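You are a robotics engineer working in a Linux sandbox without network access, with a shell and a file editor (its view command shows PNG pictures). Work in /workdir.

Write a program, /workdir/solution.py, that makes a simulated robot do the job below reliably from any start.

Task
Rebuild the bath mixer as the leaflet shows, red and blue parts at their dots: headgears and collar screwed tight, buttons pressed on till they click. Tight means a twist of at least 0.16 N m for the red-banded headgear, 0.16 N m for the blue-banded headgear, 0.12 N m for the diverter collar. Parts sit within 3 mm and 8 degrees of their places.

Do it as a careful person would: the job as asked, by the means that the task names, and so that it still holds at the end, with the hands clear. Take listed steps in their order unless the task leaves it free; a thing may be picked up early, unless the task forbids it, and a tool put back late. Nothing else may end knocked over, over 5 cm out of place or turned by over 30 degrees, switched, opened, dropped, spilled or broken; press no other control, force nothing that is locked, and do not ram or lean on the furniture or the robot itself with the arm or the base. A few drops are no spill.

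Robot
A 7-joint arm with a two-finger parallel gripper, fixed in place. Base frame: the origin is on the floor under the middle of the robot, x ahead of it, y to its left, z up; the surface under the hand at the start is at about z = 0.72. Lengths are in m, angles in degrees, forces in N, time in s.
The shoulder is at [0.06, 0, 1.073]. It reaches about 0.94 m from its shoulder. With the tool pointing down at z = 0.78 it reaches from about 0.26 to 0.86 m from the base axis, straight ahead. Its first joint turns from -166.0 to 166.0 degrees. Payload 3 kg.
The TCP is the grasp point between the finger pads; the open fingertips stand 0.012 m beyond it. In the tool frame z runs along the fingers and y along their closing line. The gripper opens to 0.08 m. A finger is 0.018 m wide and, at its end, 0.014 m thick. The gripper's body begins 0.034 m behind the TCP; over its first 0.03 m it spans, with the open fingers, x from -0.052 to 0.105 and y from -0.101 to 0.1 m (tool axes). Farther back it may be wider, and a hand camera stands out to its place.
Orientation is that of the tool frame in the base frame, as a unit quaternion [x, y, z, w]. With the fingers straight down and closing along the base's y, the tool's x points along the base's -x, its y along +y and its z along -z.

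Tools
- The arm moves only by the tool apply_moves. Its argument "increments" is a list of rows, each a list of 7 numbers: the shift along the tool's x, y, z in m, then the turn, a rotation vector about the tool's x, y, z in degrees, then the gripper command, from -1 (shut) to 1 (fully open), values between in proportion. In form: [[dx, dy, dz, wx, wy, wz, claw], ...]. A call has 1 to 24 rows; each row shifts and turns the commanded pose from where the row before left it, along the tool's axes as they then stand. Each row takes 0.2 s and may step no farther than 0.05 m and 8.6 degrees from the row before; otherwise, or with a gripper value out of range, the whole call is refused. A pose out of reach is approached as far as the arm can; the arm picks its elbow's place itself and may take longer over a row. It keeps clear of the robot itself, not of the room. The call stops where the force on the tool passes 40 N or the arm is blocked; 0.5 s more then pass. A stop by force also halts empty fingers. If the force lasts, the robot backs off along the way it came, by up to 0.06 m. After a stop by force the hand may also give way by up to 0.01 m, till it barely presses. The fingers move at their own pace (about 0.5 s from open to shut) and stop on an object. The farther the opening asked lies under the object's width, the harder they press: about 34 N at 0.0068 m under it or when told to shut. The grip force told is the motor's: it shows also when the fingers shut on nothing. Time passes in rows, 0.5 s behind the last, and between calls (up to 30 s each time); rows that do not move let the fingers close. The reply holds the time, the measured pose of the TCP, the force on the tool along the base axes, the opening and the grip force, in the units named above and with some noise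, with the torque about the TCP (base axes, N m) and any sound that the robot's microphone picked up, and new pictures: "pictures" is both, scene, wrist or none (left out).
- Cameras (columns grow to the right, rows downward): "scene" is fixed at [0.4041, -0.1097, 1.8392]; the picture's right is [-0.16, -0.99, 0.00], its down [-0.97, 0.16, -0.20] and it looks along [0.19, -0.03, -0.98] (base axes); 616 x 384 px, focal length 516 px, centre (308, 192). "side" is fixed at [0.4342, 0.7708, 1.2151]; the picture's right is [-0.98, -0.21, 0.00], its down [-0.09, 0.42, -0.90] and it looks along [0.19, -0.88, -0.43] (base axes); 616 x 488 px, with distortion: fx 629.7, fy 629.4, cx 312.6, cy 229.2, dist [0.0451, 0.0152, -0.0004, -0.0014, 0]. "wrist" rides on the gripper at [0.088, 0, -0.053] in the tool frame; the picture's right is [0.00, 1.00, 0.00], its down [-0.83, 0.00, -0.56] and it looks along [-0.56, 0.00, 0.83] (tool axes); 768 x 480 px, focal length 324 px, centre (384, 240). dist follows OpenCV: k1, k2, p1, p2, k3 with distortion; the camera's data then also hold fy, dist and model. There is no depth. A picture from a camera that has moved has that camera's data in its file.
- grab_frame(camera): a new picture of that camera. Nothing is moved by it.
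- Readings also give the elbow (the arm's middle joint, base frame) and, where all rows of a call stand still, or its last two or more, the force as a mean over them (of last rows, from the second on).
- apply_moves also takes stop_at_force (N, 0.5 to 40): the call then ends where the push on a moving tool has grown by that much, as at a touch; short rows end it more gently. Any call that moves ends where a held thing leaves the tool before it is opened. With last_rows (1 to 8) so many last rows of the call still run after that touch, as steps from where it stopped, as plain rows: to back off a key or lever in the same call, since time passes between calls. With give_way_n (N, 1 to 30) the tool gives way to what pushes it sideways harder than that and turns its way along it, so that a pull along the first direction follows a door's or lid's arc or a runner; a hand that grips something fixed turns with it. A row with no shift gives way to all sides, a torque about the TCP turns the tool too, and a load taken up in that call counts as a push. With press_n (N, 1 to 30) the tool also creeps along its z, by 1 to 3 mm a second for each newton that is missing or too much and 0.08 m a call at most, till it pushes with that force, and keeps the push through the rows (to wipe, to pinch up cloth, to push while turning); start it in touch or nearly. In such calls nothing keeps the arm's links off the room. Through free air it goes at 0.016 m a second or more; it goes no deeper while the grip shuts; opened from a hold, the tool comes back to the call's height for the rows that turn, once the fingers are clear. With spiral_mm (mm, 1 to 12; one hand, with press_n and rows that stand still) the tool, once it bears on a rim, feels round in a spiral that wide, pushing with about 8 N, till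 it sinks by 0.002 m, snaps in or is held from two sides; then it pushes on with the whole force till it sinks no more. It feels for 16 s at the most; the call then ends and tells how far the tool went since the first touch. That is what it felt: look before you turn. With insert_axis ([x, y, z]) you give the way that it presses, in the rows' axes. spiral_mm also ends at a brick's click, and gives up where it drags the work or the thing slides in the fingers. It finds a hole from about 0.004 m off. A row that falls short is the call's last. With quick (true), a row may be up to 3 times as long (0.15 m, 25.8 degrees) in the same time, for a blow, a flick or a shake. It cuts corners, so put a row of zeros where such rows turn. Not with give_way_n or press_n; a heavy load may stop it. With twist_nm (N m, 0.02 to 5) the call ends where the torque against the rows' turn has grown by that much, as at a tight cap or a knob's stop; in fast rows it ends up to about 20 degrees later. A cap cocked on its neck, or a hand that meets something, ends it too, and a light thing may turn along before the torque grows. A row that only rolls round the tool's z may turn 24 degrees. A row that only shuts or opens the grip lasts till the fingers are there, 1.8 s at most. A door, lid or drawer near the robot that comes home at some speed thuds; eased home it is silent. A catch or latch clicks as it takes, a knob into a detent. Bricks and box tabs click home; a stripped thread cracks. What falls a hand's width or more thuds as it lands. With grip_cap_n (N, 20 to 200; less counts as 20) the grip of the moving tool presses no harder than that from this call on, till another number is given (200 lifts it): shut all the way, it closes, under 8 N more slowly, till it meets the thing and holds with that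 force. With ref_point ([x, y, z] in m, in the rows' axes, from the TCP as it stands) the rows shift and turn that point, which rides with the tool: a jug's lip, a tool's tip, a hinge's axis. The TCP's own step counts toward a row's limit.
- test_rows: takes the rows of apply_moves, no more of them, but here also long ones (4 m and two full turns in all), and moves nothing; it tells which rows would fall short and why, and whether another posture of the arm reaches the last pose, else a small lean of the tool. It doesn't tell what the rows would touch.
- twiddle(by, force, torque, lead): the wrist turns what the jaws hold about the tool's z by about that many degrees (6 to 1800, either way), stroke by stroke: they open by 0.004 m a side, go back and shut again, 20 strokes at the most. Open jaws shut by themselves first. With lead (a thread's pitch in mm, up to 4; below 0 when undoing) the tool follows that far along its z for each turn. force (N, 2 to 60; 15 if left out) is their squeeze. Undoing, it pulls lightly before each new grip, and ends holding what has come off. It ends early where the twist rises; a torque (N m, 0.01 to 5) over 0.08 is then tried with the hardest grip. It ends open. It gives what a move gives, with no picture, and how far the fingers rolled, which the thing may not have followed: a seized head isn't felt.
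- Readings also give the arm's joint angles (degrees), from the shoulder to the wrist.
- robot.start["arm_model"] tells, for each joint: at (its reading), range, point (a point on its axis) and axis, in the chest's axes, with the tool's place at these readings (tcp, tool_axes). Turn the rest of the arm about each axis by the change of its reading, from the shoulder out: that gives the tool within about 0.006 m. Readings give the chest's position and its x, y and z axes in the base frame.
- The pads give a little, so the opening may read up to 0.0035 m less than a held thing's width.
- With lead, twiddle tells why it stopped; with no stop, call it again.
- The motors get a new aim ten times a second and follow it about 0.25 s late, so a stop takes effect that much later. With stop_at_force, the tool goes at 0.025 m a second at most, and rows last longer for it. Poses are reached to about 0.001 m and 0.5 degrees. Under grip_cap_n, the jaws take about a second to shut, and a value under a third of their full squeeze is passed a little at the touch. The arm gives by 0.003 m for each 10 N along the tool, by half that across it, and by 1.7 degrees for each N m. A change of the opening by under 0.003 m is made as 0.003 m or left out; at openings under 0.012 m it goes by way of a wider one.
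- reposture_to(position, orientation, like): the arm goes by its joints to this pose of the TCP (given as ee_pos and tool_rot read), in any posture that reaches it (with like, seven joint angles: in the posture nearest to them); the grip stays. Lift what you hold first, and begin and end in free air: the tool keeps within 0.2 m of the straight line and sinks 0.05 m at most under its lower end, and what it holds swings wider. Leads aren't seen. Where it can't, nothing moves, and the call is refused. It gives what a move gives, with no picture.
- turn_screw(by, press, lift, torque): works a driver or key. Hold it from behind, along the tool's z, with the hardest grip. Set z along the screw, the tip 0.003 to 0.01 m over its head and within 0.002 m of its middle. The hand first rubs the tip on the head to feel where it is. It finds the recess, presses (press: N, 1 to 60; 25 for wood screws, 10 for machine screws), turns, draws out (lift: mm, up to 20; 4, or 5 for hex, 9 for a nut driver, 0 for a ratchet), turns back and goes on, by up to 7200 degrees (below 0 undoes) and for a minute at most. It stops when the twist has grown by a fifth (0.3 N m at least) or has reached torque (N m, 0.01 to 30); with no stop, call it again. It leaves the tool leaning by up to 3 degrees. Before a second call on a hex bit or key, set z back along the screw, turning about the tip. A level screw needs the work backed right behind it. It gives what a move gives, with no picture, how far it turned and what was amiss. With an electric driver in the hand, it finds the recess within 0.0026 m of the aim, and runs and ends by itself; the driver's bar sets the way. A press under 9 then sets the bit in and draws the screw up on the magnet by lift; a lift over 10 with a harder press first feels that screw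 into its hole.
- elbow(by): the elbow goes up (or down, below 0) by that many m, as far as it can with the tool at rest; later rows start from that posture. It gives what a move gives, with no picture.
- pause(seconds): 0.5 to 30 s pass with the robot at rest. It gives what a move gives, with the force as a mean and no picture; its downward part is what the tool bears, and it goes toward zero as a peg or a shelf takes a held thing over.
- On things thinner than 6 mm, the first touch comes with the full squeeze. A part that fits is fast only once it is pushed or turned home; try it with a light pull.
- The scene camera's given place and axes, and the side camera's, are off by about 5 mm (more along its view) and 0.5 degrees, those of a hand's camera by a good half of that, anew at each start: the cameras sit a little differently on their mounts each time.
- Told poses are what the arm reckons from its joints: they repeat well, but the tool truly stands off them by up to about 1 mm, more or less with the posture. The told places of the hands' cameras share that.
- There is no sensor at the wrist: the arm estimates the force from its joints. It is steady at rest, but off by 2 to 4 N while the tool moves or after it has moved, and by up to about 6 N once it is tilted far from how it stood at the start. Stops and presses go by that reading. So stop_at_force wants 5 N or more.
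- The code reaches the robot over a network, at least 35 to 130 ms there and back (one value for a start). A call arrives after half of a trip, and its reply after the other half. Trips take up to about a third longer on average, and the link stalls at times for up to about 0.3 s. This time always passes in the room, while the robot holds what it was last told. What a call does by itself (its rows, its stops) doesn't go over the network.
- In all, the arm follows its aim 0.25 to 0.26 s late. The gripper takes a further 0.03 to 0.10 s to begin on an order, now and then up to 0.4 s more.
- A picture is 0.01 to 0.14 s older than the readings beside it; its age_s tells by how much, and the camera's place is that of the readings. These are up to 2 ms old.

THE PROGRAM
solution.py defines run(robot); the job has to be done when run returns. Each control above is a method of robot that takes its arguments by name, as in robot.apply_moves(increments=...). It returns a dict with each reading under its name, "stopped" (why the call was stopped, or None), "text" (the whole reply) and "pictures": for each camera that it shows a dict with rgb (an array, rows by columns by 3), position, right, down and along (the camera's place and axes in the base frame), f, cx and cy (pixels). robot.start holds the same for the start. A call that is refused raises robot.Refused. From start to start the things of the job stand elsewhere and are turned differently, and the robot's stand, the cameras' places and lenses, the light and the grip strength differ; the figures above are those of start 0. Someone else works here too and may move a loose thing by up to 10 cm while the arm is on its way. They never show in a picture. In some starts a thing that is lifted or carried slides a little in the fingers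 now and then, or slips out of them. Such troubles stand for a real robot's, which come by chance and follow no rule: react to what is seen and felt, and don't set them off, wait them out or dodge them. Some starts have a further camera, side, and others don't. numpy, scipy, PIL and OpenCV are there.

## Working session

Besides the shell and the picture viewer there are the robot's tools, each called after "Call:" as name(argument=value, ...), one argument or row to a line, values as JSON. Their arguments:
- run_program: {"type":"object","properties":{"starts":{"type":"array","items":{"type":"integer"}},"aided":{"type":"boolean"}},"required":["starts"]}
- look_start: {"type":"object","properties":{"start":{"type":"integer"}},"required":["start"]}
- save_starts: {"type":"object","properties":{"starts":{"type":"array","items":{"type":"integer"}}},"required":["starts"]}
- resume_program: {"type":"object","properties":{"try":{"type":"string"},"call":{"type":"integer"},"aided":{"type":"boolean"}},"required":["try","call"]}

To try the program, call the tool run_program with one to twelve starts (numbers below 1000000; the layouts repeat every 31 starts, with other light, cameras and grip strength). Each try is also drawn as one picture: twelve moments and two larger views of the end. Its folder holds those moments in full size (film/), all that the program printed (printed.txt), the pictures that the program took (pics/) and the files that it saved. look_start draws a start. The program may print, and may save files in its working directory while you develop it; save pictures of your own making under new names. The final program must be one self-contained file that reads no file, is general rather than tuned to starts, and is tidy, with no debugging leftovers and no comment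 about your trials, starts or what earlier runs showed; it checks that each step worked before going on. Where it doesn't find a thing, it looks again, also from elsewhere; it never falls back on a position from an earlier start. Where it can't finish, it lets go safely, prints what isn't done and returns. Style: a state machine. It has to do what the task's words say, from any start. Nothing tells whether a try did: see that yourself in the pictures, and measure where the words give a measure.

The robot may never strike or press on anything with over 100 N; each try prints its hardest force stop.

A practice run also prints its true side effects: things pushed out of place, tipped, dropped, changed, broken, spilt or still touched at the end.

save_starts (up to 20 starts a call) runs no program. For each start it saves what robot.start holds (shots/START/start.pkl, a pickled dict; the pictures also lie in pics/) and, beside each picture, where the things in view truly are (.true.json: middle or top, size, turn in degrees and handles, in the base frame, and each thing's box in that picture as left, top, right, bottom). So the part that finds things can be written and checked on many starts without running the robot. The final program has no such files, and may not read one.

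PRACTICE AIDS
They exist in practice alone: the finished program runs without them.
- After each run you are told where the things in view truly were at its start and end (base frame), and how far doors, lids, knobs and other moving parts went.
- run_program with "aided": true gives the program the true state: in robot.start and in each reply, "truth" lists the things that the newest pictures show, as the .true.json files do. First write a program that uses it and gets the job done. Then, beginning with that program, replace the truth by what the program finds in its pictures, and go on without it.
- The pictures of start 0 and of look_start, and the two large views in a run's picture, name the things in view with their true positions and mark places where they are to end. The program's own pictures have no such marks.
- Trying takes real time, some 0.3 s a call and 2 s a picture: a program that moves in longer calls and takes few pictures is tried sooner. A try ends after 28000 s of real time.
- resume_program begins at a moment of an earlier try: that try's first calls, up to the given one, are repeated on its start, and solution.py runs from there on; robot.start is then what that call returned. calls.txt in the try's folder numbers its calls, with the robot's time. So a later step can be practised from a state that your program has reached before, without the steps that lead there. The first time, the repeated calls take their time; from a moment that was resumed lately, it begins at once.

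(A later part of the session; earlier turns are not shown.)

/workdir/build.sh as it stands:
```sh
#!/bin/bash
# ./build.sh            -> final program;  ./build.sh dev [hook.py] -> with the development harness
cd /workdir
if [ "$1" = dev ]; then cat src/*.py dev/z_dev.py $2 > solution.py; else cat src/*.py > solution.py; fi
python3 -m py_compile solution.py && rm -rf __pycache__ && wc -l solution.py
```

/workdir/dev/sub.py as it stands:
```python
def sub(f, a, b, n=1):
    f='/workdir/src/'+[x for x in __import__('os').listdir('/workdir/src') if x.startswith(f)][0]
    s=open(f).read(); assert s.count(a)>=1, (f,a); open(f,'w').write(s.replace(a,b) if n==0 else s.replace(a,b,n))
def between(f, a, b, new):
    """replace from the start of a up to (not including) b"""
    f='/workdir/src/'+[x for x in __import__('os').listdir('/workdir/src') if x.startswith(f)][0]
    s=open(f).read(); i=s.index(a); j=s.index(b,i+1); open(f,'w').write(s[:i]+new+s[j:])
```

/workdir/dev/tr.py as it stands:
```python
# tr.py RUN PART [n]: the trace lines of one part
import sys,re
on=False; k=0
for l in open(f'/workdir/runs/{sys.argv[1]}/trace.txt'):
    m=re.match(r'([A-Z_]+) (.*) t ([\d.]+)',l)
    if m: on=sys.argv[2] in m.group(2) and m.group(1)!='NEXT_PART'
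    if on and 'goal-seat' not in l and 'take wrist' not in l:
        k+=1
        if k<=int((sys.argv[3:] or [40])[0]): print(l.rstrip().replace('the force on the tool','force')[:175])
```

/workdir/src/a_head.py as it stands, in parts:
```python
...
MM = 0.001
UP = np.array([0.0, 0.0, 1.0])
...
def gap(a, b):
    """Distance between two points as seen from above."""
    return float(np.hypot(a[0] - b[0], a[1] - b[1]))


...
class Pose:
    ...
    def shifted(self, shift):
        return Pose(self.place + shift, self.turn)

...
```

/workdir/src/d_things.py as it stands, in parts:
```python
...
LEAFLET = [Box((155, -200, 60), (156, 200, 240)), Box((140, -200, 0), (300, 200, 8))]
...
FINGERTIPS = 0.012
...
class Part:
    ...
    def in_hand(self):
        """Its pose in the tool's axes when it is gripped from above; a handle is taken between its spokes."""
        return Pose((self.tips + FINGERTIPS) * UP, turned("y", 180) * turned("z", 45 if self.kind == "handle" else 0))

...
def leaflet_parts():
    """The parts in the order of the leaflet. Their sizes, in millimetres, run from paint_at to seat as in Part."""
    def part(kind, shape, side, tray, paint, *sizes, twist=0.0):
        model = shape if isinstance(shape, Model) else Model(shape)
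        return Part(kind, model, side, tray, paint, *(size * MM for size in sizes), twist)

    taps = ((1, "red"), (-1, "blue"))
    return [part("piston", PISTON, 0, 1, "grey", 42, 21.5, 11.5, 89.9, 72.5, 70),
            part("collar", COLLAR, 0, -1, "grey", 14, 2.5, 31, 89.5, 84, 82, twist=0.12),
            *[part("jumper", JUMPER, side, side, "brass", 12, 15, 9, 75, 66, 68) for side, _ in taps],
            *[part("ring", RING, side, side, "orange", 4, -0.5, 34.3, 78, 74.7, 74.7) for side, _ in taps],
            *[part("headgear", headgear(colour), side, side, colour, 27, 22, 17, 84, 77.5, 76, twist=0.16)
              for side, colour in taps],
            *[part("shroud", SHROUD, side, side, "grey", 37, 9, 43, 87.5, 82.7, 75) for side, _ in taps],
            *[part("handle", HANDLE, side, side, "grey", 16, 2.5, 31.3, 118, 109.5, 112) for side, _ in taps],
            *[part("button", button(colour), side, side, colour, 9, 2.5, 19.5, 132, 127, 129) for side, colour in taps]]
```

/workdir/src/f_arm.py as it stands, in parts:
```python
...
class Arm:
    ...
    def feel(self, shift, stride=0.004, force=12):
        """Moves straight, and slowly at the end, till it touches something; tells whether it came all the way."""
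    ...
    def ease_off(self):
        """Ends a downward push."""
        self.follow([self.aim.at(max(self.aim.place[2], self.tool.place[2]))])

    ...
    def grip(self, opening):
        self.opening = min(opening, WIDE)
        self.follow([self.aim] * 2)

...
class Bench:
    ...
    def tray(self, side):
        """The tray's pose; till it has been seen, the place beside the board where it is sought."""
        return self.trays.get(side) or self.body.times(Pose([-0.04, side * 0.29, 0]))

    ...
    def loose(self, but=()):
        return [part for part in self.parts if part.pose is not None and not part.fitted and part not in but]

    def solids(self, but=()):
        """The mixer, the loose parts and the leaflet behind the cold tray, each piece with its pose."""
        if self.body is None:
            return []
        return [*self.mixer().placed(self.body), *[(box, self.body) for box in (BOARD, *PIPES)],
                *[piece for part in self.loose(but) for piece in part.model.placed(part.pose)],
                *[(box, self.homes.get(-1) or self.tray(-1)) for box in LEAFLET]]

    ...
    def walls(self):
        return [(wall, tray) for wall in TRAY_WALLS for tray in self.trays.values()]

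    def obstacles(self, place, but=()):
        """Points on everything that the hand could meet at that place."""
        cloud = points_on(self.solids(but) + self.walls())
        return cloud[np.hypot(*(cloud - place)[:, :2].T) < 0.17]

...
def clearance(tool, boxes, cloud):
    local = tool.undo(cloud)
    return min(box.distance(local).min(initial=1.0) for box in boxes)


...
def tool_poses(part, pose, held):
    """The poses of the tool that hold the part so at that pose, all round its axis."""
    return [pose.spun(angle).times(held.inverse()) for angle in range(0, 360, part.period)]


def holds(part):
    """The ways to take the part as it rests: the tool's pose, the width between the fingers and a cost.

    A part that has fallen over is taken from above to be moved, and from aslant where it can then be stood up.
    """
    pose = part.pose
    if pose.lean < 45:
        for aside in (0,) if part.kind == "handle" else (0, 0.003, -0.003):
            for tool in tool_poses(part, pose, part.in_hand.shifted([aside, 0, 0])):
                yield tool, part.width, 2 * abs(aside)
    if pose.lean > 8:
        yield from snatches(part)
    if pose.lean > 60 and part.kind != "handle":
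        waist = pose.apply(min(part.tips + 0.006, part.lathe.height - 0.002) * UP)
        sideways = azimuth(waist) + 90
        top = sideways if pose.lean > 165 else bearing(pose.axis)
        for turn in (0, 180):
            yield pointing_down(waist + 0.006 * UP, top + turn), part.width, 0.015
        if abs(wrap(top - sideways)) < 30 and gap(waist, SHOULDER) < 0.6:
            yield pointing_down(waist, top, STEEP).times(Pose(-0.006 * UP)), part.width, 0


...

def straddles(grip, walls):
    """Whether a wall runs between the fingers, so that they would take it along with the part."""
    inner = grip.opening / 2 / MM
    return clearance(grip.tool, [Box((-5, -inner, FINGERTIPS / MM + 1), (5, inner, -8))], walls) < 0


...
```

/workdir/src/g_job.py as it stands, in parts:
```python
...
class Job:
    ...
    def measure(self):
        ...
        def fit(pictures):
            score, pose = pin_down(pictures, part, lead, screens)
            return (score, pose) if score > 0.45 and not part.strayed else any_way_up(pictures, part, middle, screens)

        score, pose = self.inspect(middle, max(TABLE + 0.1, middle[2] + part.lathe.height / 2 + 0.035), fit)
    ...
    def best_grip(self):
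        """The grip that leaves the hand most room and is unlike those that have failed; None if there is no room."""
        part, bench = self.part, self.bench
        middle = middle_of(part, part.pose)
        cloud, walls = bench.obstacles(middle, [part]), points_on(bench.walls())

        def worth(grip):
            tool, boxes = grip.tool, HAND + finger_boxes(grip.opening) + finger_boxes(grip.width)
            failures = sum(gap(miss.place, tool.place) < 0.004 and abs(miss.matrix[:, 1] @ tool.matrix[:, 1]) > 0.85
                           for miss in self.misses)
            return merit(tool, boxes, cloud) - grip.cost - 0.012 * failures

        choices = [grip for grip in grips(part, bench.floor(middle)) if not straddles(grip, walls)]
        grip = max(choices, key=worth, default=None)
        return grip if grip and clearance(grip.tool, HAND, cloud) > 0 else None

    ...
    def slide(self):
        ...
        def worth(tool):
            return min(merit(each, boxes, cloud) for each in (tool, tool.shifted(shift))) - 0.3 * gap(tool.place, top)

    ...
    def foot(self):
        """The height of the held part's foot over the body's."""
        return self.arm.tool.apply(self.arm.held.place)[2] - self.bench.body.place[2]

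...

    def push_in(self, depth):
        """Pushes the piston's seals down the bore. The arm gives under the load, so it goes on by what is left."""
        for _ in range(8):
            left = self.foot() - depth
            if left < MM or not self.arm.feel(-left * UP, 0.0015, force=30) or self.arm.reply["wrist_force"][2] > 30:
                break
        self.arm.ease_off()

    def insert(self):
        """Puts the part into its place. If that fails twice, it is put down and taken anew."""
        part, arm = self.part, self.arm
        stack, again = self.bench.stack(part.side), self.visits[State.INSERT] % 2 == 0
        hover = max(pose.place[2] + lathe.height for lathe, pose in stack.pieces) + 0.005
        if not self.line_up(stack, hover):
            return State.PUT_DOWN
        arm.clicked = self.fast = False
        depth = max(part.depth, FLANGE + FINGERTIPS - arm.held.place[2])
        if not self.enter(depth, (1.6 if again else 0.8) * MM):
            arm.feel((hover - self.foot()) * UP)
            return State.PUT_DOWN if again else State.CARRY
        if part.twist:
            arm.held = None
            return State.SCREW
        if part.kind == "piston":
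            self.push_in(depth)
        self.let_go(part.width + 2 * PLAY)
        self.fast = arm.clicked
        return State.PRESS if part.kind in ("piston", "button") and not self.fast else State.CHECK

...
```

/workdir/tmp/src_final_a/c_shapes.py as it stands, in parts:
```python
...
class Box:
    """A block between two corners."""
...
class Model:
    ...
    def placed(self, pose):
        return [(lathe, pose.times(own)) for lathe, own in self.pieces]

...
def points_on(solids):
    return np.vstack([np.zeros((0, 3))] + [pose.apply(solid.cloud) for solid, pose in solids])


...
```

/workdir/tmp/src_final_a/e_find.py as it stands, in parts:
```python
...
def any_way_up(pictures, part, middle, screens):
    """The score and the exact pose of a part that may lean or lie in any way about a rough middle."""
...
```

View /workdir/tmp/m2.png

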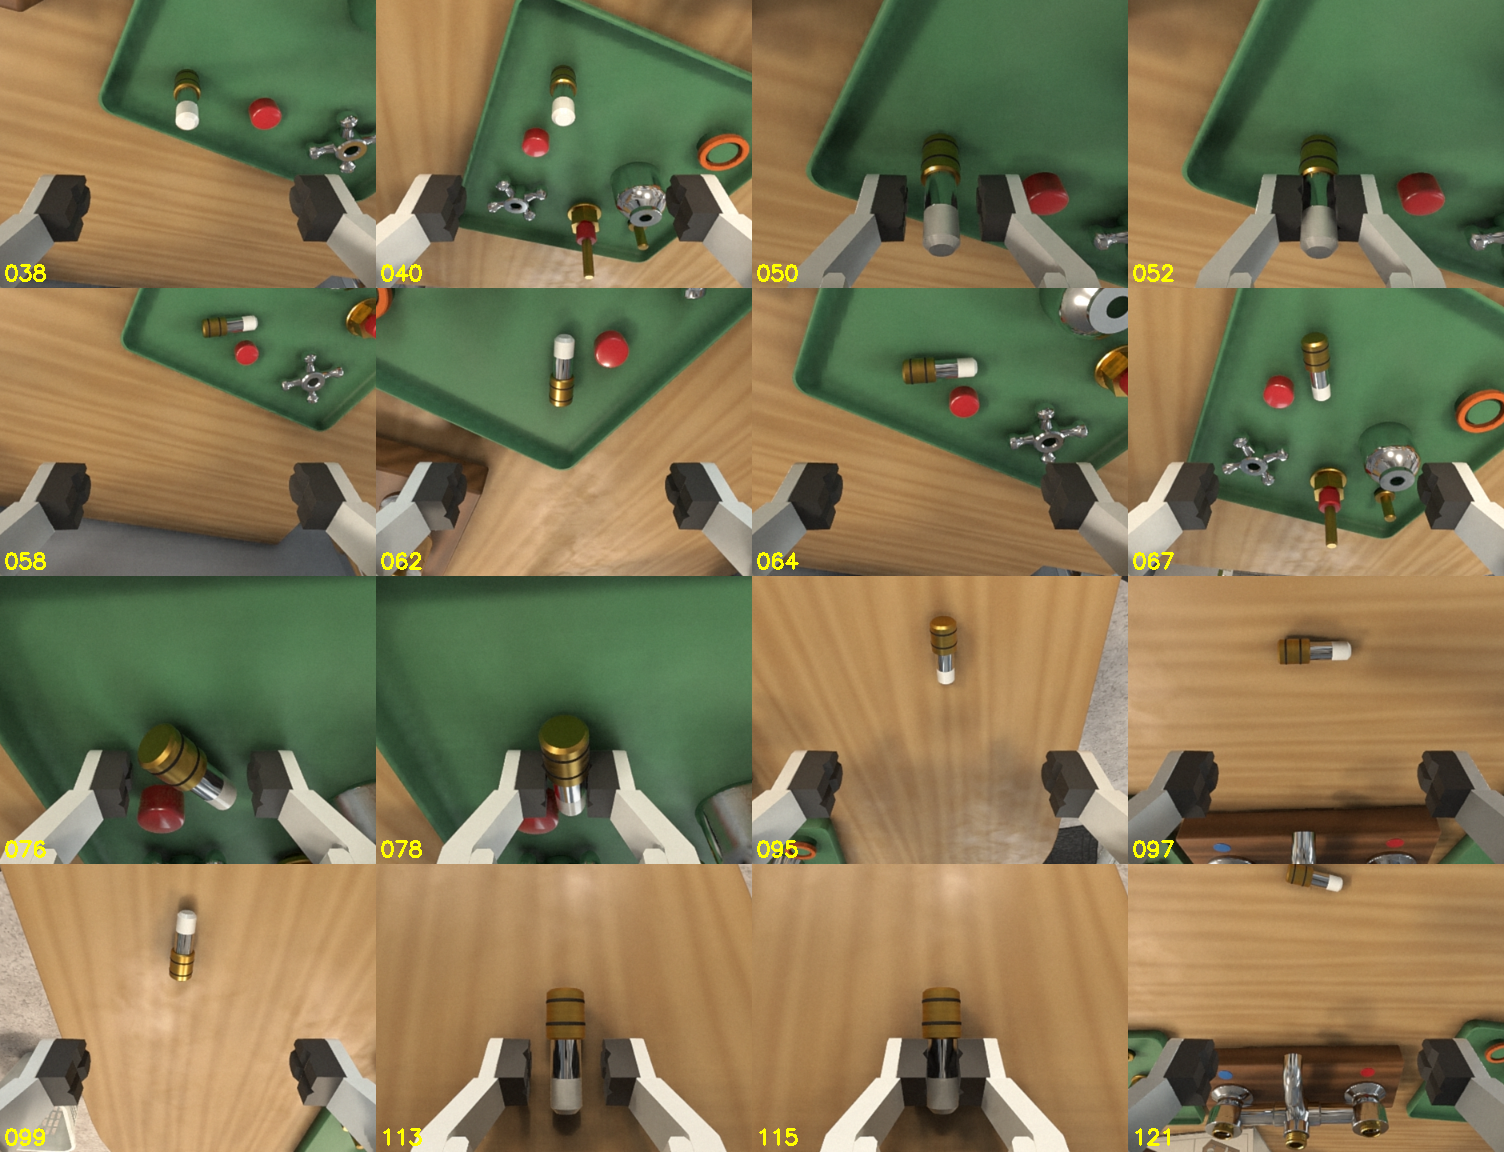

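```bash
cd /workdir && python3 dev/tr.py 037_start36 "hot handle" 60 | sed -n 9,44p | grep -v "pin #" | cut -c1-130; echo ======; python3 dev/tr.py 037_start36 "hot button" 70 | sed -n 9,52p | grep -v "pin #" | cut -c1-130; echo =====;  python3 dev/tr.py 037_start36 "cold shroud" 120 | sed -n 70,100p | grep -v "pin #"| cut -c1-130
```

```text
PICK hot handle t 1698.8
    grip wrist -34 tilt 0 open 47 cost 0.0 room 16.2
    gripped [ 0.   0.  14.2] w 31.8 g 24.9
CARRY hot handle t 1717.2
INJECT hot handle -1 -1 z 17.0
>>> The hot handle slipped out of the fingers.
SEARCH hot handle t 1729.7
    leads #205 ['err [-0.5  0.5 -2. ] tilt 0 yaw -16.0 lean 0']
MEASURE hot handle t 1733.5
    any #208 0.57 z 3.8 lean 0.0 yaw 25.1 err [-0.1  0.4 -0.2] tilt 0 yaw -16.0
PICK hot handle t 1743.1
    grip wrist 44 tilt 0 open 39 cost 6.0 room -2.4
SLIDE hot handle t 1743.1
    wipe [20.  34.6  0. ] F [-1.0, -3.9, 5.0] z 16.4 None
SURVEY hot handle t 1776.3
    leads #209 ['err [-0.5 -0.5  0. ] tilt 0 yaw -12.0 lean 0']
MEASURE hot handle t 1780.4
    any #212 0.55 z 3.6 lean 0.7 yaw 30.8 err [-0.1 -0.3 -0.4] tilt 0 yaw -12.0
PICK hot handle t 1789.9
    grip wrist 50 tilt 1 open 39 cost 6.0 room 0.7
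    stop in row 8: force ch  F [-0.1, -1.0, 2.1] T -0.03 wrist 50 w 39.5 z 0.7473
SEARCH hot handle t 1819.8
    leads #213 ['err [-0.5  0.5 -2. ] tilt 0 yaw -12.0 lean 0']
MEASURE hot handle t 1824.2
    any #216 0.56 z 3.7 lean 0.0 yaw 30.3 err [ 0.1 -0.3 -0.3] tilt 0 yaw -12.0
PICK hot handle t 1834.8
    grip wrist 49 tilt 0 open 39 cost 6.0 room 0.8
SLIDE hot handle t 1834.8
    wipe [28.3 28.3  0. ] F [-2.3, -1.9, 3.2] z 15.3 None
SURVEY hot handle t 1870.3
    leads #217 ['err [-0.5 -0.5  0. ] tilt 0 yaw -5.0 lean 0']
MEASURE hot handle t 1874.8
======
INJECT hot button -1 -1 z 17.0
>>> The hot button slipped out of the fingers.
SEARCH hot button t 2035.0
    leads #245 ['err [-0.  1. -2.] tilt 0 yaw -46.0 lean 0']
MEASURE hot button t 2038.1
    any #248 0.80 z 3.5 lean 0.0 yaw 43.1 err [-0.3 -0.6 -0.5] tilt 0 yaw -46.0
PICK hot button t 2046.8
    grip wrist 7 tilt 0 open 36 cost 6.0 room -6.1
SLIDE hot button t 2046.8
    wipe [ 5.2 19.3  0. ] F [-2.5, -9.4, 8.8] z 16.4 None
SURVEY hot button t 2073.6
    leads #249 ['err [-0.   0.5  0. ] tilt 0 yaw -46.0 lean 0']
MEASURE hot button t 2079.5
    any #252 0.89 z 3.6 lean 0.0 yaw 43.1 err [-0.   0.4 -0.4] tilt 0 yaw -46.0
PICK hot button t 2088.3
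    grip wrist 27 tilt 0 open 28 cost 6.0 room 1.1
    stop in row 8: force ch  F [0.3, -3.0, 2.1] T 0.22 wrist 27 w 27.5 z 0.7476
SEARCH hot button t 2108.2
    leads #253 ['err [-0.  1. -2.] tilt 0 yaw -46.0 lean 0']
MEASURE hot button t 2112.1
    any #256 0.88 z 3.9 lean 0.0 yaw 43.1 err [-0.2  0.4 -0.1] tilt 0 yaw -46.0
PICK hot button t 2120.8
    grip wrist 87 tilt 0 open 28 cost 6.0 room 0.9
SLIDE hot button t 2120.8
    wipe [28.3 28.3  0. ] F [-5.2, -7.0, 8.2] z 16.4 None
    stop in row 2: force pa  F [-0.5, -0.8, -1.3] T -0.01 wrist 48 w 5.5 z 0.7484
>>> A move was stopped in SLIDE.
SURVEY hot button t 2149.2
    leads #257 ['err [-0.5  0.   0. ] tilt 0 yaw -46.0 lean 0']
MEASURE hot button t 2154.7
    any #260 0.89 z 3.5 lean 0.0 yaw 43.1 err [-0.5  0.4 -0.5] tilt 0 yaw -46.0
PICK hot button t 2163.6
    grip wrist 49 tilt 0 open 36 cost 0.0 room 8.3
    gripped [ 0.4  0.  14.1] w 19.0 g 25.2
CARRY hot button t 2189.1
    held #263 0.49 [ 0.4  0.  14.1] lean 0.2 w 19.0 err [ 0.7 -0.  -0.9] tilt 0 yaw -108.0
INSERT hot button t 2193.9
    held #264 0.60 [ 0.4  0.  14.1] lean 0.2 w 19.0 err [ 0.1  0.1 -0.6] tilt 0 yaw -108.0
PRESS hot button t 2206.5
    stop in row 21: force c snap F [-1.1, -2.3, 3.0] T 0.25 wrist 0 w 0.0 z 0.8742
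=====
PICK cold shroud t 1463.5
    grip wrist -1 tilt 0 open 59 cost 0.0 room -3.2
    gripped [ 1.4  0.  23.4] w 42.0 g 25.1
CARRY cold shroud t 1493.6
>>> The cold shroud slipped out of the fingers.
SEARCH cold shroud t 1496.4
    leads #179 ['err [-0.   0.8 -2.9] tilt 87 yaw -57.0 lean 90', 'err [ 7.  15.5 -3.9] tilt 87 yaw -57.0 lean 130']
MEASURE cold shroud t 1498.2
    any #182 0.58 z 25.6 lean 86.8 yaw -20.7 err [-1.   0.  -0.4] tilt 87 yaw -57.0
PICK cold shroud t 1511.6
    grip wrist -3 tilt 0 open 59 cost 15.0 room 4.4
    gripped [-15.2   0.4   6.4] w 42.5 g 24.7
PUT_DOWN cold shroud t 1544.0
    down tilt 55 lean 32 [101.8, 37.3, -30.7, 131.6, -43.4, 48.9, -29.2
MEASURE cold shroud t 1562.5
    any #187 0.63 z -0.5 lean 0.0 yaw 43.0 err [-0.1 -0.4 -0. ] tilt 0 yaw 125.0
MEASURE cold shroud t 1573.3
    any #190 0.67 z -0.2 lean 0.0 yaw 43.0 err [-0.2 -0.5  0.3] tilt 0 yaw 125.0
PICK cold shroud t 1597.3
    grip wrist -3 tilt 0 open 59 cost 0.0 room 95.7
    gripped [-0.3  0.  21.2] w 42.0 g 24.6
CARRY cold shroud t 1627.9
    held #193 0.59 [-0.3  0.  21.2] lean 0.2 w 42.0 err [-0.3 -0.1 -0.6] tilt 0 yaw 122.0
INSERT cold shroud t 1632.9
    held #194 0.59 [-0.3  0.  21.2] lean 0.2 w 42.0 err [-0.1 -0.4 -1. ] tilt 0 yaw 122.0
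CHECK cold shroud t 1650.0
    on_ #197 0.69 z 74.7 lean 0.0 yaw 0.0 err [-0.4 -0.   0.2] tilt 0 yaw 122.0
>>> The cold shroud is fitted.
```

```bash
cd /workdir && ./py - <<'EOF'
from sub import *
sub('g', '''            return (score, pose) if score > 0.45 and not part.strayed else any_way_up(pictures, part, middle, screens)
''', '''            upright = score > 0.45 and not part.strayed and not self.misses
            return (score, pose) if upright else any_way_up(pictures, part, middle, screens)
''')
between('g', '    def push_in(self, depth):', '    def insert(self):', '')
sub('g', '''            self.push_in(depth)
''', '''            arm.feel((depth - self.foot()) * UP, 0.0015, force=30)
            arm.ease_off()
''')
sub('d', '42, 21.5, 11.5, 89.9, 72.5, 70)', '42, 21.5, 11.5, 89.9, 73.5, 70)')
sub('f', '''def straddles(grip, walls):
    """Whether a wall runs between the fingers, so that they would take it along with the part."""
    inner = grip.opening / 2 / MM
    return clearance(grip.tool, [Box((-5, -inner, FINGERTIPS / MM + 1), (5, inner, -8))], walls) < 0
''', '''def straddles(grip, cloud):
    """Whether something else is between the fingers, so that they would take it along with the part."""
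    inner = grip.opening / 2 / MM
    return clearance(grip.tool, [Box((-8, -inner, FINGERTIPS / MM + 1), (8, inner, -8))], cloud) < 0
''')
sub('g', '''        cloud, walls = bench.obstacles(middle, [part]), points_on(bench.walls())
''', '''        cloud, movable = bench.obstacles(middle, [part]), points_on(bench.walls() + bench.pieces([part]))
''')
sub('g', 'if not straddles(grip, walls)]', 'if not straddles(grip, movable)]')
sub('f', '''    def solids(self, but=()):''', '''    def pieces(self, but=()):
        return [piece for part in self.loose(but) for piece in part.model.placed(part.pose)]

    def solids(self, but=()):''')
sub('f', '''                *[piece for part in self.loose(but) for piece in part.model.placed(part.pose)],
                *[(box, self.homes.get(-1) or self.tray(-1)) for box in LEAFLET]]''', '''                *self.pieces(but), *[(box, self.homes.get(-1) or self.tray(-1)) for box in LEAFLET]]''')
sub('f', '''    A part that has fallen over is taken from above to be moved, and from aslant where it can then be stood up.
''', '''    A shroud is tall enough to be taken above a tray's rim too.
    A part that has fallen over is taken from above to be moved, and from aslant where it can then be stood up.
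''')
sub('f', '''        for aside in (0,) if part.kind == "handle" else (0, 0.003, -0.003):
            for tool in tool_poses(part, pose, part.in_hand.shifted([aside, 0, 0])):
                yield tool, part.width, 2 * abs(aside)
''', '''        for aside, higher in product((0,) if part.kind == "handle" else (0, 0.003, -0.003),
                                     (0, 0.0055) if part.kind == "shroud" else (0,)):
            for tool in tool_poses(part, pose, part.in_hand.shifted([aside, 0, higher])):
                yield tool, part.width, 2 * (abs(aside) + higher)
''')
sub('g', '- 0.3 * gap(tool.place, top)', '- gap(tool.place, top)')
EOF
grep -n "push_in" -r src dev/z_dev.py; awk 'length>120' src/*.py; ./build.sh dev dev/h_corner.py
```

```text
1844 solution.py
```

Call:
run_program(
  starts=[35,36,118,14,37,38,39,40],
  aided=true,
)

```text
start 35: the program ran to its end; ended at 2044 s after 1140 calls; force stops 0; side effects: none; picture: runs/038_start35/film.png
truly, at the start (base frame, m): bath mixer body middle [0.427, 0.505, 0.766], turned -46.0 degrees; tap jumper middle [0.149, 0.742, 0.737], turned -45.0 degrees; fibre sealing ring middle [0.233, 0.658, 0.734], turned -45.0 degrees; bell shroud middle [0.263, 0.723, 0.742], turned 138.0 degrees; crosshead handle middle [0.241, 0.832, 0.732], turned 0.0 degrees; tap jumper middle [0.559, 0.332, 0.737], turned -45.0 degrees; fibre sealing ring middle [0.644, 0.247, 0.734], turned -45.0 degrees; bell shroud middle [0.693, 0.297, 0.742], turned -45.0 degrees; crosshead handle middle [0.651, 0.421, 0.732], turned 0.0 degrees; diverter piston middle [0.338, 0.745, 0.747], turned -45.0 degrees; red-banded headgear middle [0.191, 0.785, 0.754], turned -45.0 degrees; red tap button middle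 [0.312, 0.769, 0.73], turned -97.0 degrees; blue-banded headgear middle [0.601, 0.375, 0.754], turned -45.0 degrees; blue tap button middle [0.704, 0.376, 0.73], turned -45.0 degrees; diverter collar middle [0.748, 0.335, 0.731], turned -45.0 degrees
truly, at the end (base frame, m): bath mixer body middle [0.427, 0.505, 0.766], turned -46.0 degrees; tap jumper middle [0.387, 0.591, 0.802], turned -77.0 degrees; fibre sealing ring middle [0.387, 0.591, 0.797], turned -145.0 degrees; bell shroud middle [0.387, 0.591, 0.813], turned 79.0 degrees; crosshead handle middle [0.387, 0.591, 0.84], turned 44.0 degrees; tap jumper middle [0.512, 0.461, 0.802], turned -33.0 degrees; fibre sealing ring middle [0.513, 0.462, 0.797], turned -27.0 degrees; bell shroud middle [0.513, 0.462, 0.813], turned -30.0 degrees; crosshead handle middle [0.513, 0.461, 0.84], turned 135.0 degrees; diverter piston middle [0.45, 0.527, 0.813], turned -61.0 degrees; red-banded headgear middle [0.387, 0.591, 0.826], turned -41.0 degrees; red tap button middle [0.387, 0.591, 0.855], turned -104.0 degrees; blue-banded headgear middle [0.512, 0.462, 0.826], turned 10.0 degrees; blue tap button middle [0.512, 0.462, 0.855], turned -29.0 degrees; diverter collar middle [0.449, 0.526, 0.809], turned 106.0 degrees; cold tap tray middle [0.649, 0.338, 0.728], turned -45.0 degrees
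settle rms [0.3 0.3 0.3] | >>> The mixer is rebuilt. t=2044.5 real=2395 cpu=276 MEASURE_BODY:1 SURVEY:20 MEASURE:29 PULL_TRAY:1 PICK:28 CARRY:23 PRESS:3 SEARCH:9 SLIDE:5 SCREW:3 TIGHTEN:3 RETURN_TRAYS:2

start 36: the program ran to its end; ended at 2138 s after 1221 calls; force stops 1, the hardest at 40 N; side effects: none; picture: runs/038_start36/film.png
truly, at the start (base frame, m): bath mixer body middle [0.489, 0.5, 0.766], turned -43.0 degrees; tap jumper middle [0.182, 0.713, 0.737], turned -48.0 degrees; fibre sealing ring middle [0.263, 0.624, 0.734], turned -48.0 degrees; bell shroud middle [0.315, 0.671, 0.742], turned -48.0 degrees; crosshead handle middle [0.278, 0.798, 0.732], turned -3.0 degrees; tap jumper middle [0.594, 0.297, 0.737], turned -45.0 degrees; fibre sealing ring middle [0.679, 0.212, 0.734], turned -45.0 degrees; bell shroud middle [0.728, 0.261, 0.742], turned -45.0 degrees; crosshead handle middle [0.686, 0.386, 0.732], turned 0.0 degrees; diverter piston middle [0.372, 0.707, 0.747], turned -48.0 degrees; red-banded headgear middle [0.227, 0.753, 0.754], turned -48.0 degrees; red tap button middle [0.33, 0.75, 0.73], turned -48.0 degrees; blue-banded headgear middle [0.636, 0.339, 0.754], turned -45.0 degrees; blue tap button middle [0.74, 0.341, 0.73], turned -45.0 degrees; diverter collar middle [0.784, 0.3, 0.731], turned -45.0 degrees
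truly, at the end (base frame, m): bath mixer body middle [0.488, 0.5, 0.766], turned -43.0 degrees; tap jumper middle [0.444, 0.584, 0.802], turned -73.0 degrees; fibre sealing ring middle [0.443, 0.585, 0.797], turned -145.0 degrees; bell shroud middle [0.443, 0.585, 0.813], turned -94.0 degrees; crosshead handle middle [0.443, 0.584, 0.84], turned -43.0 degrees; tap jumper middle [0.575, 0.462, 0.802], turned -26.0 degrees; fibre sealing ring middle [0.575, 0.462, 0.797], turned 5.0 degrees; bell shroud middle [0.575, 0.461, 0.813], turned -29.0 degrees; crosshead handle middle [0.574, 0.461, 0.84], turned -44.0 degrees; diverter piston middle [0.509, 0.523, 0.813], turned -140.0 degrees; red-banded headgear middle [0.443, 0.584, 0.826], turned -39.0 degrees; red tap button middle [0.443, 0.584, 0.855], turned -59.0 degrees; blue-banded headgear middle [0.574, 0.461, 0.826], turned -13.0 degrees; blue tap button middle [0.575, 0.461, 0.856], turned -28.0 degrees; diverter collar middle [0.509, 0.523, 0.809], turned 76.0 degrees; cold tap tray middle [0.685, 0.303, 0.728], turned -45.0 degrees
settle rms [0.3 0.3 0.4] | >>> The mixer is rebuilt. t=2137.8 real=2403 cpu=303 MEASURE_BODY:1 SURVEY:23 MEASURE:33 PICK:32 CARRY:21 SEARCH:8 PUT_DOWN:2 PRESS:2 SLIDE:7 SCREW:3 TIGHTEN:3 PULL_TRAY:1 RETURN_TRAYS:2

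start 118: the program ran to its end; ended at 1923 s after 1146 calls; force stops 1, the hardest at 40 N; side effects: none; picture: runs/038_start118/film.png
truly, at the start (base frame, m): bath mixer body middle [0.503, 0.453, 0.766], turned -48.0 degrees; tap jumper middle [0.219, 0.672, 0.737], turned -45.0 degrees; fibre sealing ring middle [0.304, 0.587, 0.734], turned -45.0 degrees; bell shroud middle [0.343, 0.664, 0.742], turned -152.0 degrees; crosshead handle middle [0.311, 0.761, 0.732], turned 0.0 degrees; tap jumper middle [0.629, 0.261, 0.737], turned -45.0 degrees; fibre sealing ring middle [0.714, 0.177, 0.734], turned -45.0 degrees; bell shroud middle [0.756, 0.234, 0.742], turned 172.0 degrees; crosshead handle middle [0.721, 0.351, 0.732], turned 0.0 degrees; diverter piston middle [0.409, 0.674, 0.747], turned -45.0 degrees; red-banded headgear middle [0.262, 0.714, 0.754], turned -45.0 degrees; red tap button middle [0.365, 0.716, 0.73], turned -45.0 degrees; blue-banded headgear middle [0.672, 0.304, 0.754], turned -45.0 degrees; blue tap button middle [0.775, 0.305, 0.73], turned -45.0 degrees; diverter collar middle [0.819, 0.264, 0.731], turned -45.0 degrees
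truly, at the end (base frame, m): bath mixer body middle [0.503, 0.454, 0.766], turned -49.0 degrees; tap jumper middle [0.466, 0.542, 0.802], turned -73.0 degrees; fibre sealing ring middle [0.466, 0.543, 0.797], turned 9.0 degrees; bell shroud middle [0.466, 0.542, 0.813], turned 155.0 degrees; crosshead handle middle [0.466, 0.542, 0.84], turned -49.0 degrees; tap jumper middle [0.585, 0.407, 0.802], turned -23.0 degrees; fibre sealing ring middle [0.586, 0.407, 0.797], turned 29.0 degrees; bell shroud middle [0.585, 0.408, 0.813], turned -166.0 degrees; crosshead handle middle [0.585, 0.407, 0.84], turned -50.0 degrees; diverter piston middle [0.526, 0.475, 0.813], turned -52.0 degrees; red-banded headgear middle [0.466, 0.542, 0.826], turned -44.0 degrees; red tap button middle [0.466, 0.542, 0.856], turned -65.0 degrees; blue-banded headgear middle [0.585, 0.407, 0.826], turned -7.0 degrees; blue tap button middle [0.585, 0.407, 0.855], turned 22.0 degrees; diverter collar middle [0.526, 0.475, 0.809], turned 99.0 degrees; cold tap tray middle [0.718, 0.265, 0.728], turned -45.0 degrees
settle rms [0.3 0.3 0.4] | >>> The mixer is rebuilt. t=1923.3 real=2218 cpu=223 MEASURE_BODY:1 SURVEY:22 MEASURE:29 PICK:27 CARRY:21 PRESS:2 PULL_TRAY:2 SEARCH:7 SLIDE:6 SCREW:3 TIGHTEN:3 RETURN_TRAYS:3

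start 14: the program ran to its end; ended at 2132 s after 1187 calls; force stops 1, the hardest at 40 N; side effects: none; picture: runs/038_start14/film.png
truly, at the start (base frame, m): bath mixer body middle [0.546, 0.486, 0.766], turned -44.0 degrees; tap jumper middle [0.219, 0.672, 0.737], turned -45.0 degrees; fibre sealing ring middle [0.304, 0.587, 0.734], turned -45.0 degrees; bell shroud middle [0.354, 0.636, 0.742], turned -45.0 degrees; crosshead handle middle [0.311, 0.761, 0.732], turned 0.0 degrees; tap jumper middle [0.629, 0.262, 0.737], turned -45.0 degrees; fibre sealing ring middle [0.714, 0.177, 0.734], turned -45.0 degrees; bell shroud middle [0.754, 0.247, 0.742], turned 131.0 degrees; crosshead handle middle [0.721, 0.351, 0.732], turned 0.0 degrees; diverter piston middle [0.409, 0.675, 0.747], turned -45.0 degrees; red-banded headgear middle [0.262, 0.714, 0.754], turned -45.0 degrees; red tap button middle [0.365, 0.716, 0.73], turned -45.0 degrees; blue-banded headgear middle [0.672, 0.304, 0.754], turned -45.0 degrees; blue tap button middle [0.785, 0.296, 0.73], turned -25.0 degrees; diverter collar middle [0.819, 0.264, 0.731], turned -45.0 degrees; hot tap tray middle [0.31, 0.677, 0.728], turned -45.0 degrees
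truly, at the end (base frame, m): bath mixer body middle [0.545, 0.486, 0.766], turned -44.0 degrees; tap jumper middle [0.501, 0.57, 0.802], turned -79.0 degrees; fibre sealing ring middle [0.501, 0.571, 0.797], turned -59.0 degrees; bell shroud middle [0.501, 0.57, 0.813], turned -51.0 degrees; crosshead handle middle [0.501, 0.57, 0.84], turned 45.0 degrees; tap jumper middle [0.631, 0.446, 0.802], turned -43.0 degrees; fibre sealing ring middle [0.631, 0.446, 0.797], turned -18.0 degrees; bell shroud middle [0.631, 0.446, 0.813], turned 153.0 degrees; crosshead handle middle [0.631, 0.446, 0.84], turned -42.0 degrees; diverter piston middle [0.566, 0.508, 0.813], turned -57.0 degrees; red-banded headgear middle [0.501, 0.57, 0.826], turned -33.0 degrees; red tap button middle [0.501, 0.57, 0.856], turned -64.0 degrees; blue-banded headgear middle [0.631, 0.446, 0.826], turned -10.0 degrees; blue tap button middle [0.631, 0.446, 0.855], turned -9.0 degrees; diverter collar middle [0.566, 0.508, 0.809], turned 77.0 degrees; cold tap tray middle [0.72, 0.267, 0.728], turned -45.0 degrees
settle rms [0.3 0.3 0.3] | >>> The mixer is rebuilt. t=2132.0 real=2451 cpu=334 MEASURE_BODY:1 SURVEY:21 MEASURE:30 PICK:27 CARRY:20 PRESS:2 PULL_TRAY:2 SEARCH:8 SLIDE:5 SCREW:3 TIGHTEN:3 RETURN_TRAYS:3

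start 37: the program ran to its end; ended at 1879 s after 1047 calls; force stops 0; side effects: none; picture: runs/038_start37/film.png
truly, at the start (base frame, m): bath mixer body middle [0.485, 0.44, 0.766], turned -35.0 degrees; tap jumper middle [0.219, 0.672, 0.737], turned -45.0 degrees; fibre sealing ring middle [0.304, 0.587, 0.734], turned -45.0 degrees; bell shroud middle [0.354, 0.636, 0.742], turned -45.0 degrees; crosshead handle middle [0.311, 0.761, 0.732], turned 0.0 degrees; tap jumper middle [0.629, 0.261, 0.737], turned -45.0 degrees; fibre sealing ring middle [0.714, 0.177, 0.734], turned -45.0 degrees; bell shroud middle [0.764, 0.226, 0.742], turned -45.0 degrees; crosshead handle middle [0.721, 0.351, 0.732], turned 0.0 degrees; diverter piston middle [0.409, 0.674, 0.747], turned -45.0 degrees; red-banded headgear middle [0.262, 0.714, 0.754], turned -45.0 degrees; red tap button middle [0.365, 0.716, 0.73], turned -45.0 degrees; blue-banded headgear middle [0.672, 0.304, 0.754], turned -45.0 degrees; blue tap button middle [0.775, 0.305, 0.73], turned -45.0 degrees; diverter collar middle [0.819, 0.264, 0.731], turned -45.0 degrees; hot tap tray middle [0.31, 0.677, 0.728], turned -45.0 degrees
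truly, at the end (base frame, m): bath mixer body middle [0.485, 0.439, 0.766], turned -35.0 degrees; tap jumper middle [0.428, 0.515, 0.802], turned -71.0 degrees; fibre sealing ring middle [0.428, 0.515, 0.797], turned -60.0 degrees; bell shroud middle [0.429, 0.515, 0.813], turned -61.0 degrees; crosshead handle middle [0.428, 0.515, 0.84], turned -34.0 degrees; tap jumper middle [0.577, 0.413, 0.802], turned -30.0 degrees; fibre sealing ring middle [0.576, 0.413, 0.797], turned 6.0 degrees; bell shroud middle [0.576, 0.413, 0.813], turned 50.0 degrees; crosshead handle middle [0.576, 0.413, 0.84], turned -36.0 degrees; diverter piston middle [0.502, 0.464, 0.813], turned -58.0 degrees; red-banded headgear middle [0.428, 0.516, 0.826], turned -28.0 degrees; red tap button middle [0.428, 0.516, 0.855], turned -58.0 degrees; blue-banded headgear middle [0.576, 0.413, 0.826], turned -12.0 degrees; blue tap button middle [0.577, 0.413, 0.856], turned 12.0 degrees; diverter collar middle [0.502, 0.464, 0.809], turned 97.0 degrees; cold tap tray middle [0.719, 0.265, 0.728], turned -46.0 degrees
settle rms [0.3 0.3 0.3] | >>> The mixer is rebuilt. t=1879.2 real=2151 cpu=230 MEASURE_BODY:1 SURVEY:20 MEASURE:27 PICK:25 CARRY:20 PRESS:3 PULL_TRAY:2 SEARCH:7 SLIDE:4 SCREW:3 TIGHTEN:3 RETURN_TRAYS:3

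start 38: the program ran to its end; ended at 2124 s after 1255 calls; force stops 0; side effects: none; picture: runs/038_start38/film.png
truly, at the start (base frame, m): bath mixer body middle [0.633, -0.113, 0.766], turned -92.0 degrees; tap jumper middle [0.58, 0.22, 0.737], turned -90.0 degrees; fibre sealing ring middle [0.58, 0.1, 0.734], turned -90.0 degrees; bell shroud middle [0.65, 0.1, 0.742], turned -90.0 degrees; crosshead handle middle [0.708, 0.218, 0.732], turned -45.0 degrees; tap jumper middle [0.58, -0.36, 0.737], turned -90.0 degrees; fibre sealing ring middle [0.58, -0.48, 0.734], turned -90.0 degrees; bell shroud middle [0.65, -0.48, 0.742], turned -90.0 degrees; crosshead handle middle [0.708, -0.362, 0.732], turned -45.0 degrees; diverter piston middle [0.716, 0.088, 0.747], turned -90.0 degrees; red-banded headgear middle [0.64, 0.22, 0.754], turned -90.0 degrees; red tap button middle [0.739, 0.137, 0.73], turned -112.0 degrees; blue-banded headgear middle [0.64, -0.36, 0.754], turned -90.0 degrees; blue tap button middle [0.714, -0.432, 0.73], turned -90.0 degrees; diverter collar middle [0.716, -0.492, 0.731], turned -90.0 degrees
truly, at the end (base frame, m): bath mixer body middle [0.635, -0.113, 0.766], turned -92.0 degrees; tap jumper middle [0.669, -0.024, 0.802], turned -109.0 degrees; fibre sealing ring middle [0.669, -0.024, 0.797], turned 178.0 degrees; bell shroud middle [0.668, -0.024, 0.813], turned -77.0 degrees; crosshead handle middle [0.668, -0.024, 0.84], turned -90.0 degrees; tap jumper middle [0.662, -0.205, 0.802], turned -72.0 degrees; fibre sealing ring middle [0.663, -0.204, 0.797], turned -28.0 degrees; bell shroud middle [0.663, -0.204, 0.813], turned -71.0 degrees; crosshead handle middle [0.663, -0.204,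 0.84], turned -92.0 degrees; diverter piston middle [0.666, -0.114, 0.813], turned -113.0 degrees; red-banded headgear middle [0.668, -0.024, 0.826], turned -80.0 degrees; red tap button middle [0.668, -0.024, 0.855], turned 167.0 degrees; blue-banded headgear middle [0.662, -0.204, 0.826], turned -55.0 degrees; blue tap button middle [0.662, -0.204, 0.855], turned -55.0 degrees; diverter collar middle [0.665, -0.114, 0.809], turned -16.0 degrees; cold tap tray middle [0.646, -0.42, 0.728], turned -90.0 degrees
settle rms [0.3 0.3 0.3] | >>> The mixer is rebuilt. t=2123.6 real=2496 cpu=237 MEASURE_BODY:1 SURVEY:24 MEASURE:32 PICK:31 CARRY:21 PRESS:2 PULL_TRAY:1 SEARCH:8 SLIDE:9 SCREW:3 TIGHTEN:3 RETURN_TRAYS:2

start 39: the program ran to its end; ended at 1510 s after 901 calls; force stops 0; side effects: none; picture: runs/038_start39/film.png
truly, at the start (base frame, m): bath mixer body middle [0.624, -0.044, 0.766], turned -89.0 degrees; tap jumper middle [0.58, 0.32, 0.737], turned -90.0 degrees; fibre sealing ring middle [0.58, 0.2, 0.734], turned -90.0 degrees; bell shroud middle [0.654, 0.215, 0.742], turned 147.0 degrees; crosshead handle middle [0.708, 0.318, 0.732], turned -45.0 degrees; tap jumper middle [0.58, -0.26, 0.737], turned -90.0 degrees; fibre sealing ring middle [0.58, -0.38, 0.734], turned -90.0 degrees; bell shroud middle [0.65, -0.38, 0.742], turned -90.0 degrees; crosshead handle middle [0.708, -0.262, 0.732], turned -45.0 degrees; diverter piston middle [0.716, 0.188, 0.747], turned -90.0 degrees; red-banded headgear middle [0.64, 0.32, 0.754], turned -90.0 degrees; red tap button middle [0.733, 0.245, 0.73], turned -73.0 degrees; blue-banded headgear middle [0.64, -0.26, 0.754], turned -90.0 degrees; blue tap button middle [0.714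, -0.332, 0.73], turned -90.0 degrees; diverter collar middle [0.716, -0.392, 0.731], turned -90.0 degrees; cold tap tray middle [0.648, -0.32, 0.728], turned -90.0 degrees
truly, at the end (base frame, m): bath mixer body middle [0.623, -0.044, 0.766], turned -89.0 degrees; tap jumper middle [0.652, 0.046, 0.802], turned -123.0 degrees; fibre sealing ring middle [0.653, 0.046, 0.797], turned -110.0 degrees; bell shroud middle [0.653, 0.046, 0.813], turned 77.0 degrees; crosshead handle middle [0.653, 0.046, 0.84], turned 1.0 degrees; tap jumper middle [0.655, -0.133, 0.802], turned -70.0 degrees; fibre sealing ring middle [0.655, -0.133, 0.797], turned -69.0 degrees; bell shroud middle [0.655, -0.134, 0.813], turned -70.0 degrees; crosshead handle middle [0.654, -0.134, 0.84], turned -90.0 degrees; diverter piston middle [0.654, -0.044, 0.813], turned -118.0 degrees; red-banded headgear middle [0.653, 0.046, 0.826], turned -93.0 degrees; red tap button middle [0.652, 0.046, 0.856], turned -70.0 degrees; blue-banded headgear middle [0.655, -0.133, 0.826], turned -40.0 degrees; blue tap button middle [0.655, -0.133, 0.855], turned -80.0 degrees; diverter collar middle [0.654, -0.044, 0.809], turned 41.0 degrees; cold tap tray middle [0.648, -0.32, 0.728], turned -90.0 degrees
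settle rms [0.3 0.3 0.3] | >>> The mixer is rebuilt. t=1510.0 real=1661 cpu=158 MEASURE_BODY:1 SURVEY:16 MEASURE:19 PICK:19 CARRY:17 PRESS:3 SEARCH:3 SLIDE:2 SCREW:3 TIGHTEN:3 RETURN_TRAYS:1

start 40: the program ran to its end; ended at 1818 s after 1038 calls; force stops 1, the hardest at 42 N; side effects: none; picture: runs/038_start40/film.png
truly, at the start (base frame, m): bath mixer body middle [0.626, -0.031, 0.766], turned -97.0 degrees; tap jumper middle [0.58, 0.32, 0.737], turned -90.0 degrees; fibre sealing ring middle [0.58, 0.2, 0.734], turned -90.0 degrees; bell shroud middle [0.658, 0.228, 0.742], turned 24.0 degrees; crosshead handle middle [0.708, 0.318, 0.732], turned -45.0 degrees; tap jumper middle [0.58, -0.26, 0.737], turned -90.0 degrees; fibre sealing ring middle [0.58, -0.38, 0.734], turned -90.0 degrees; bell shroud middle [0.65, -0.38, 0.742], turned -90.0 degrees; crosshead handle middle [0.708, -0.262, 0.732], turned -45.0 degrees; diverter piston middle [0.716, 0.188, 0.747], turned -90.0 degrees; red-banded headgear middle [0.64, 0.32, 0.754], turned -90.0 degrees; red tap button middle [0.742, 0.232, 0.73], turned -155.0 degrees; blue-banded headgear middle [0.64, -0.26, 0.754], turned -90.0 degrees; blue tap button middle [0.727, -0.336, 0.73], turned 13.0 degrees; diverter collar middle [0.716, -0.392, 0.731], turned -90.0 degrees; hot tap tray middle [0.648, 0.26, 0.728], turned -90.0 degrees
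truly, at the end (base frame, m): bath mixer body middle [0.625, -0.032, 0.766], turned -97.0 degrees; tap jumper middle [0.666, 0.053, 0.802], turned -118.0 degrees; fibre sealing ring middle [0.666, 0.053, 0.797], turned -48.0 degrees; bell shroud middle [0.666, 0.053, 0.813], turned -43.0 degrees; crosshead handle middle [0.666, 0.053, 0.84], turned -7.0 degrees; tap jumper middle [0.643, -0.126, 0.802], turned -65.0 degrees; fibre sealing ring middle [0.643, -0.125, 0.797], turned -27.0 degrees; bell shroud middle [0.643, -0.126, 0.813], turned -76.0 degrees; crosshead handle middle [0.643, -0.126, 0.84], turned -99.0 degrees; diverter piston middle [0.655, -0.036, 0.813], turned -107.0 degrees; red-banded headgear middle [0.666, 0.053, 0.826], turned -86.0 degrees; red tap button middle [0.666, 0.053, 0.855], turned -156.0 degrees; blue-banded headgear middle [0.644, -0.125, 0.826], turned -77.0 degrees; blue tap button middle [0.644, -0.125, 0.856], turned 5.0 degrees; diverter collar middle [0.655, -0.036, 0.809], turned 19.0 degrees; cold tap tray middle [0.649, -0.321, 0.728], turned -90.0 degrees
settle rms [0.3 0.3 0.4] | >>> The mixer is rebuilt. t=1818.1 real=2147 cpu=223 MEASURE_BODY:1 SURVEY:18 MEASURE:26 PICK:26 CARRY:21 PRESS:3 SEARCH:8 SLIDE:4 SCREW:3 TIGHTEN:3 RETURN_TRAYS:1
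```

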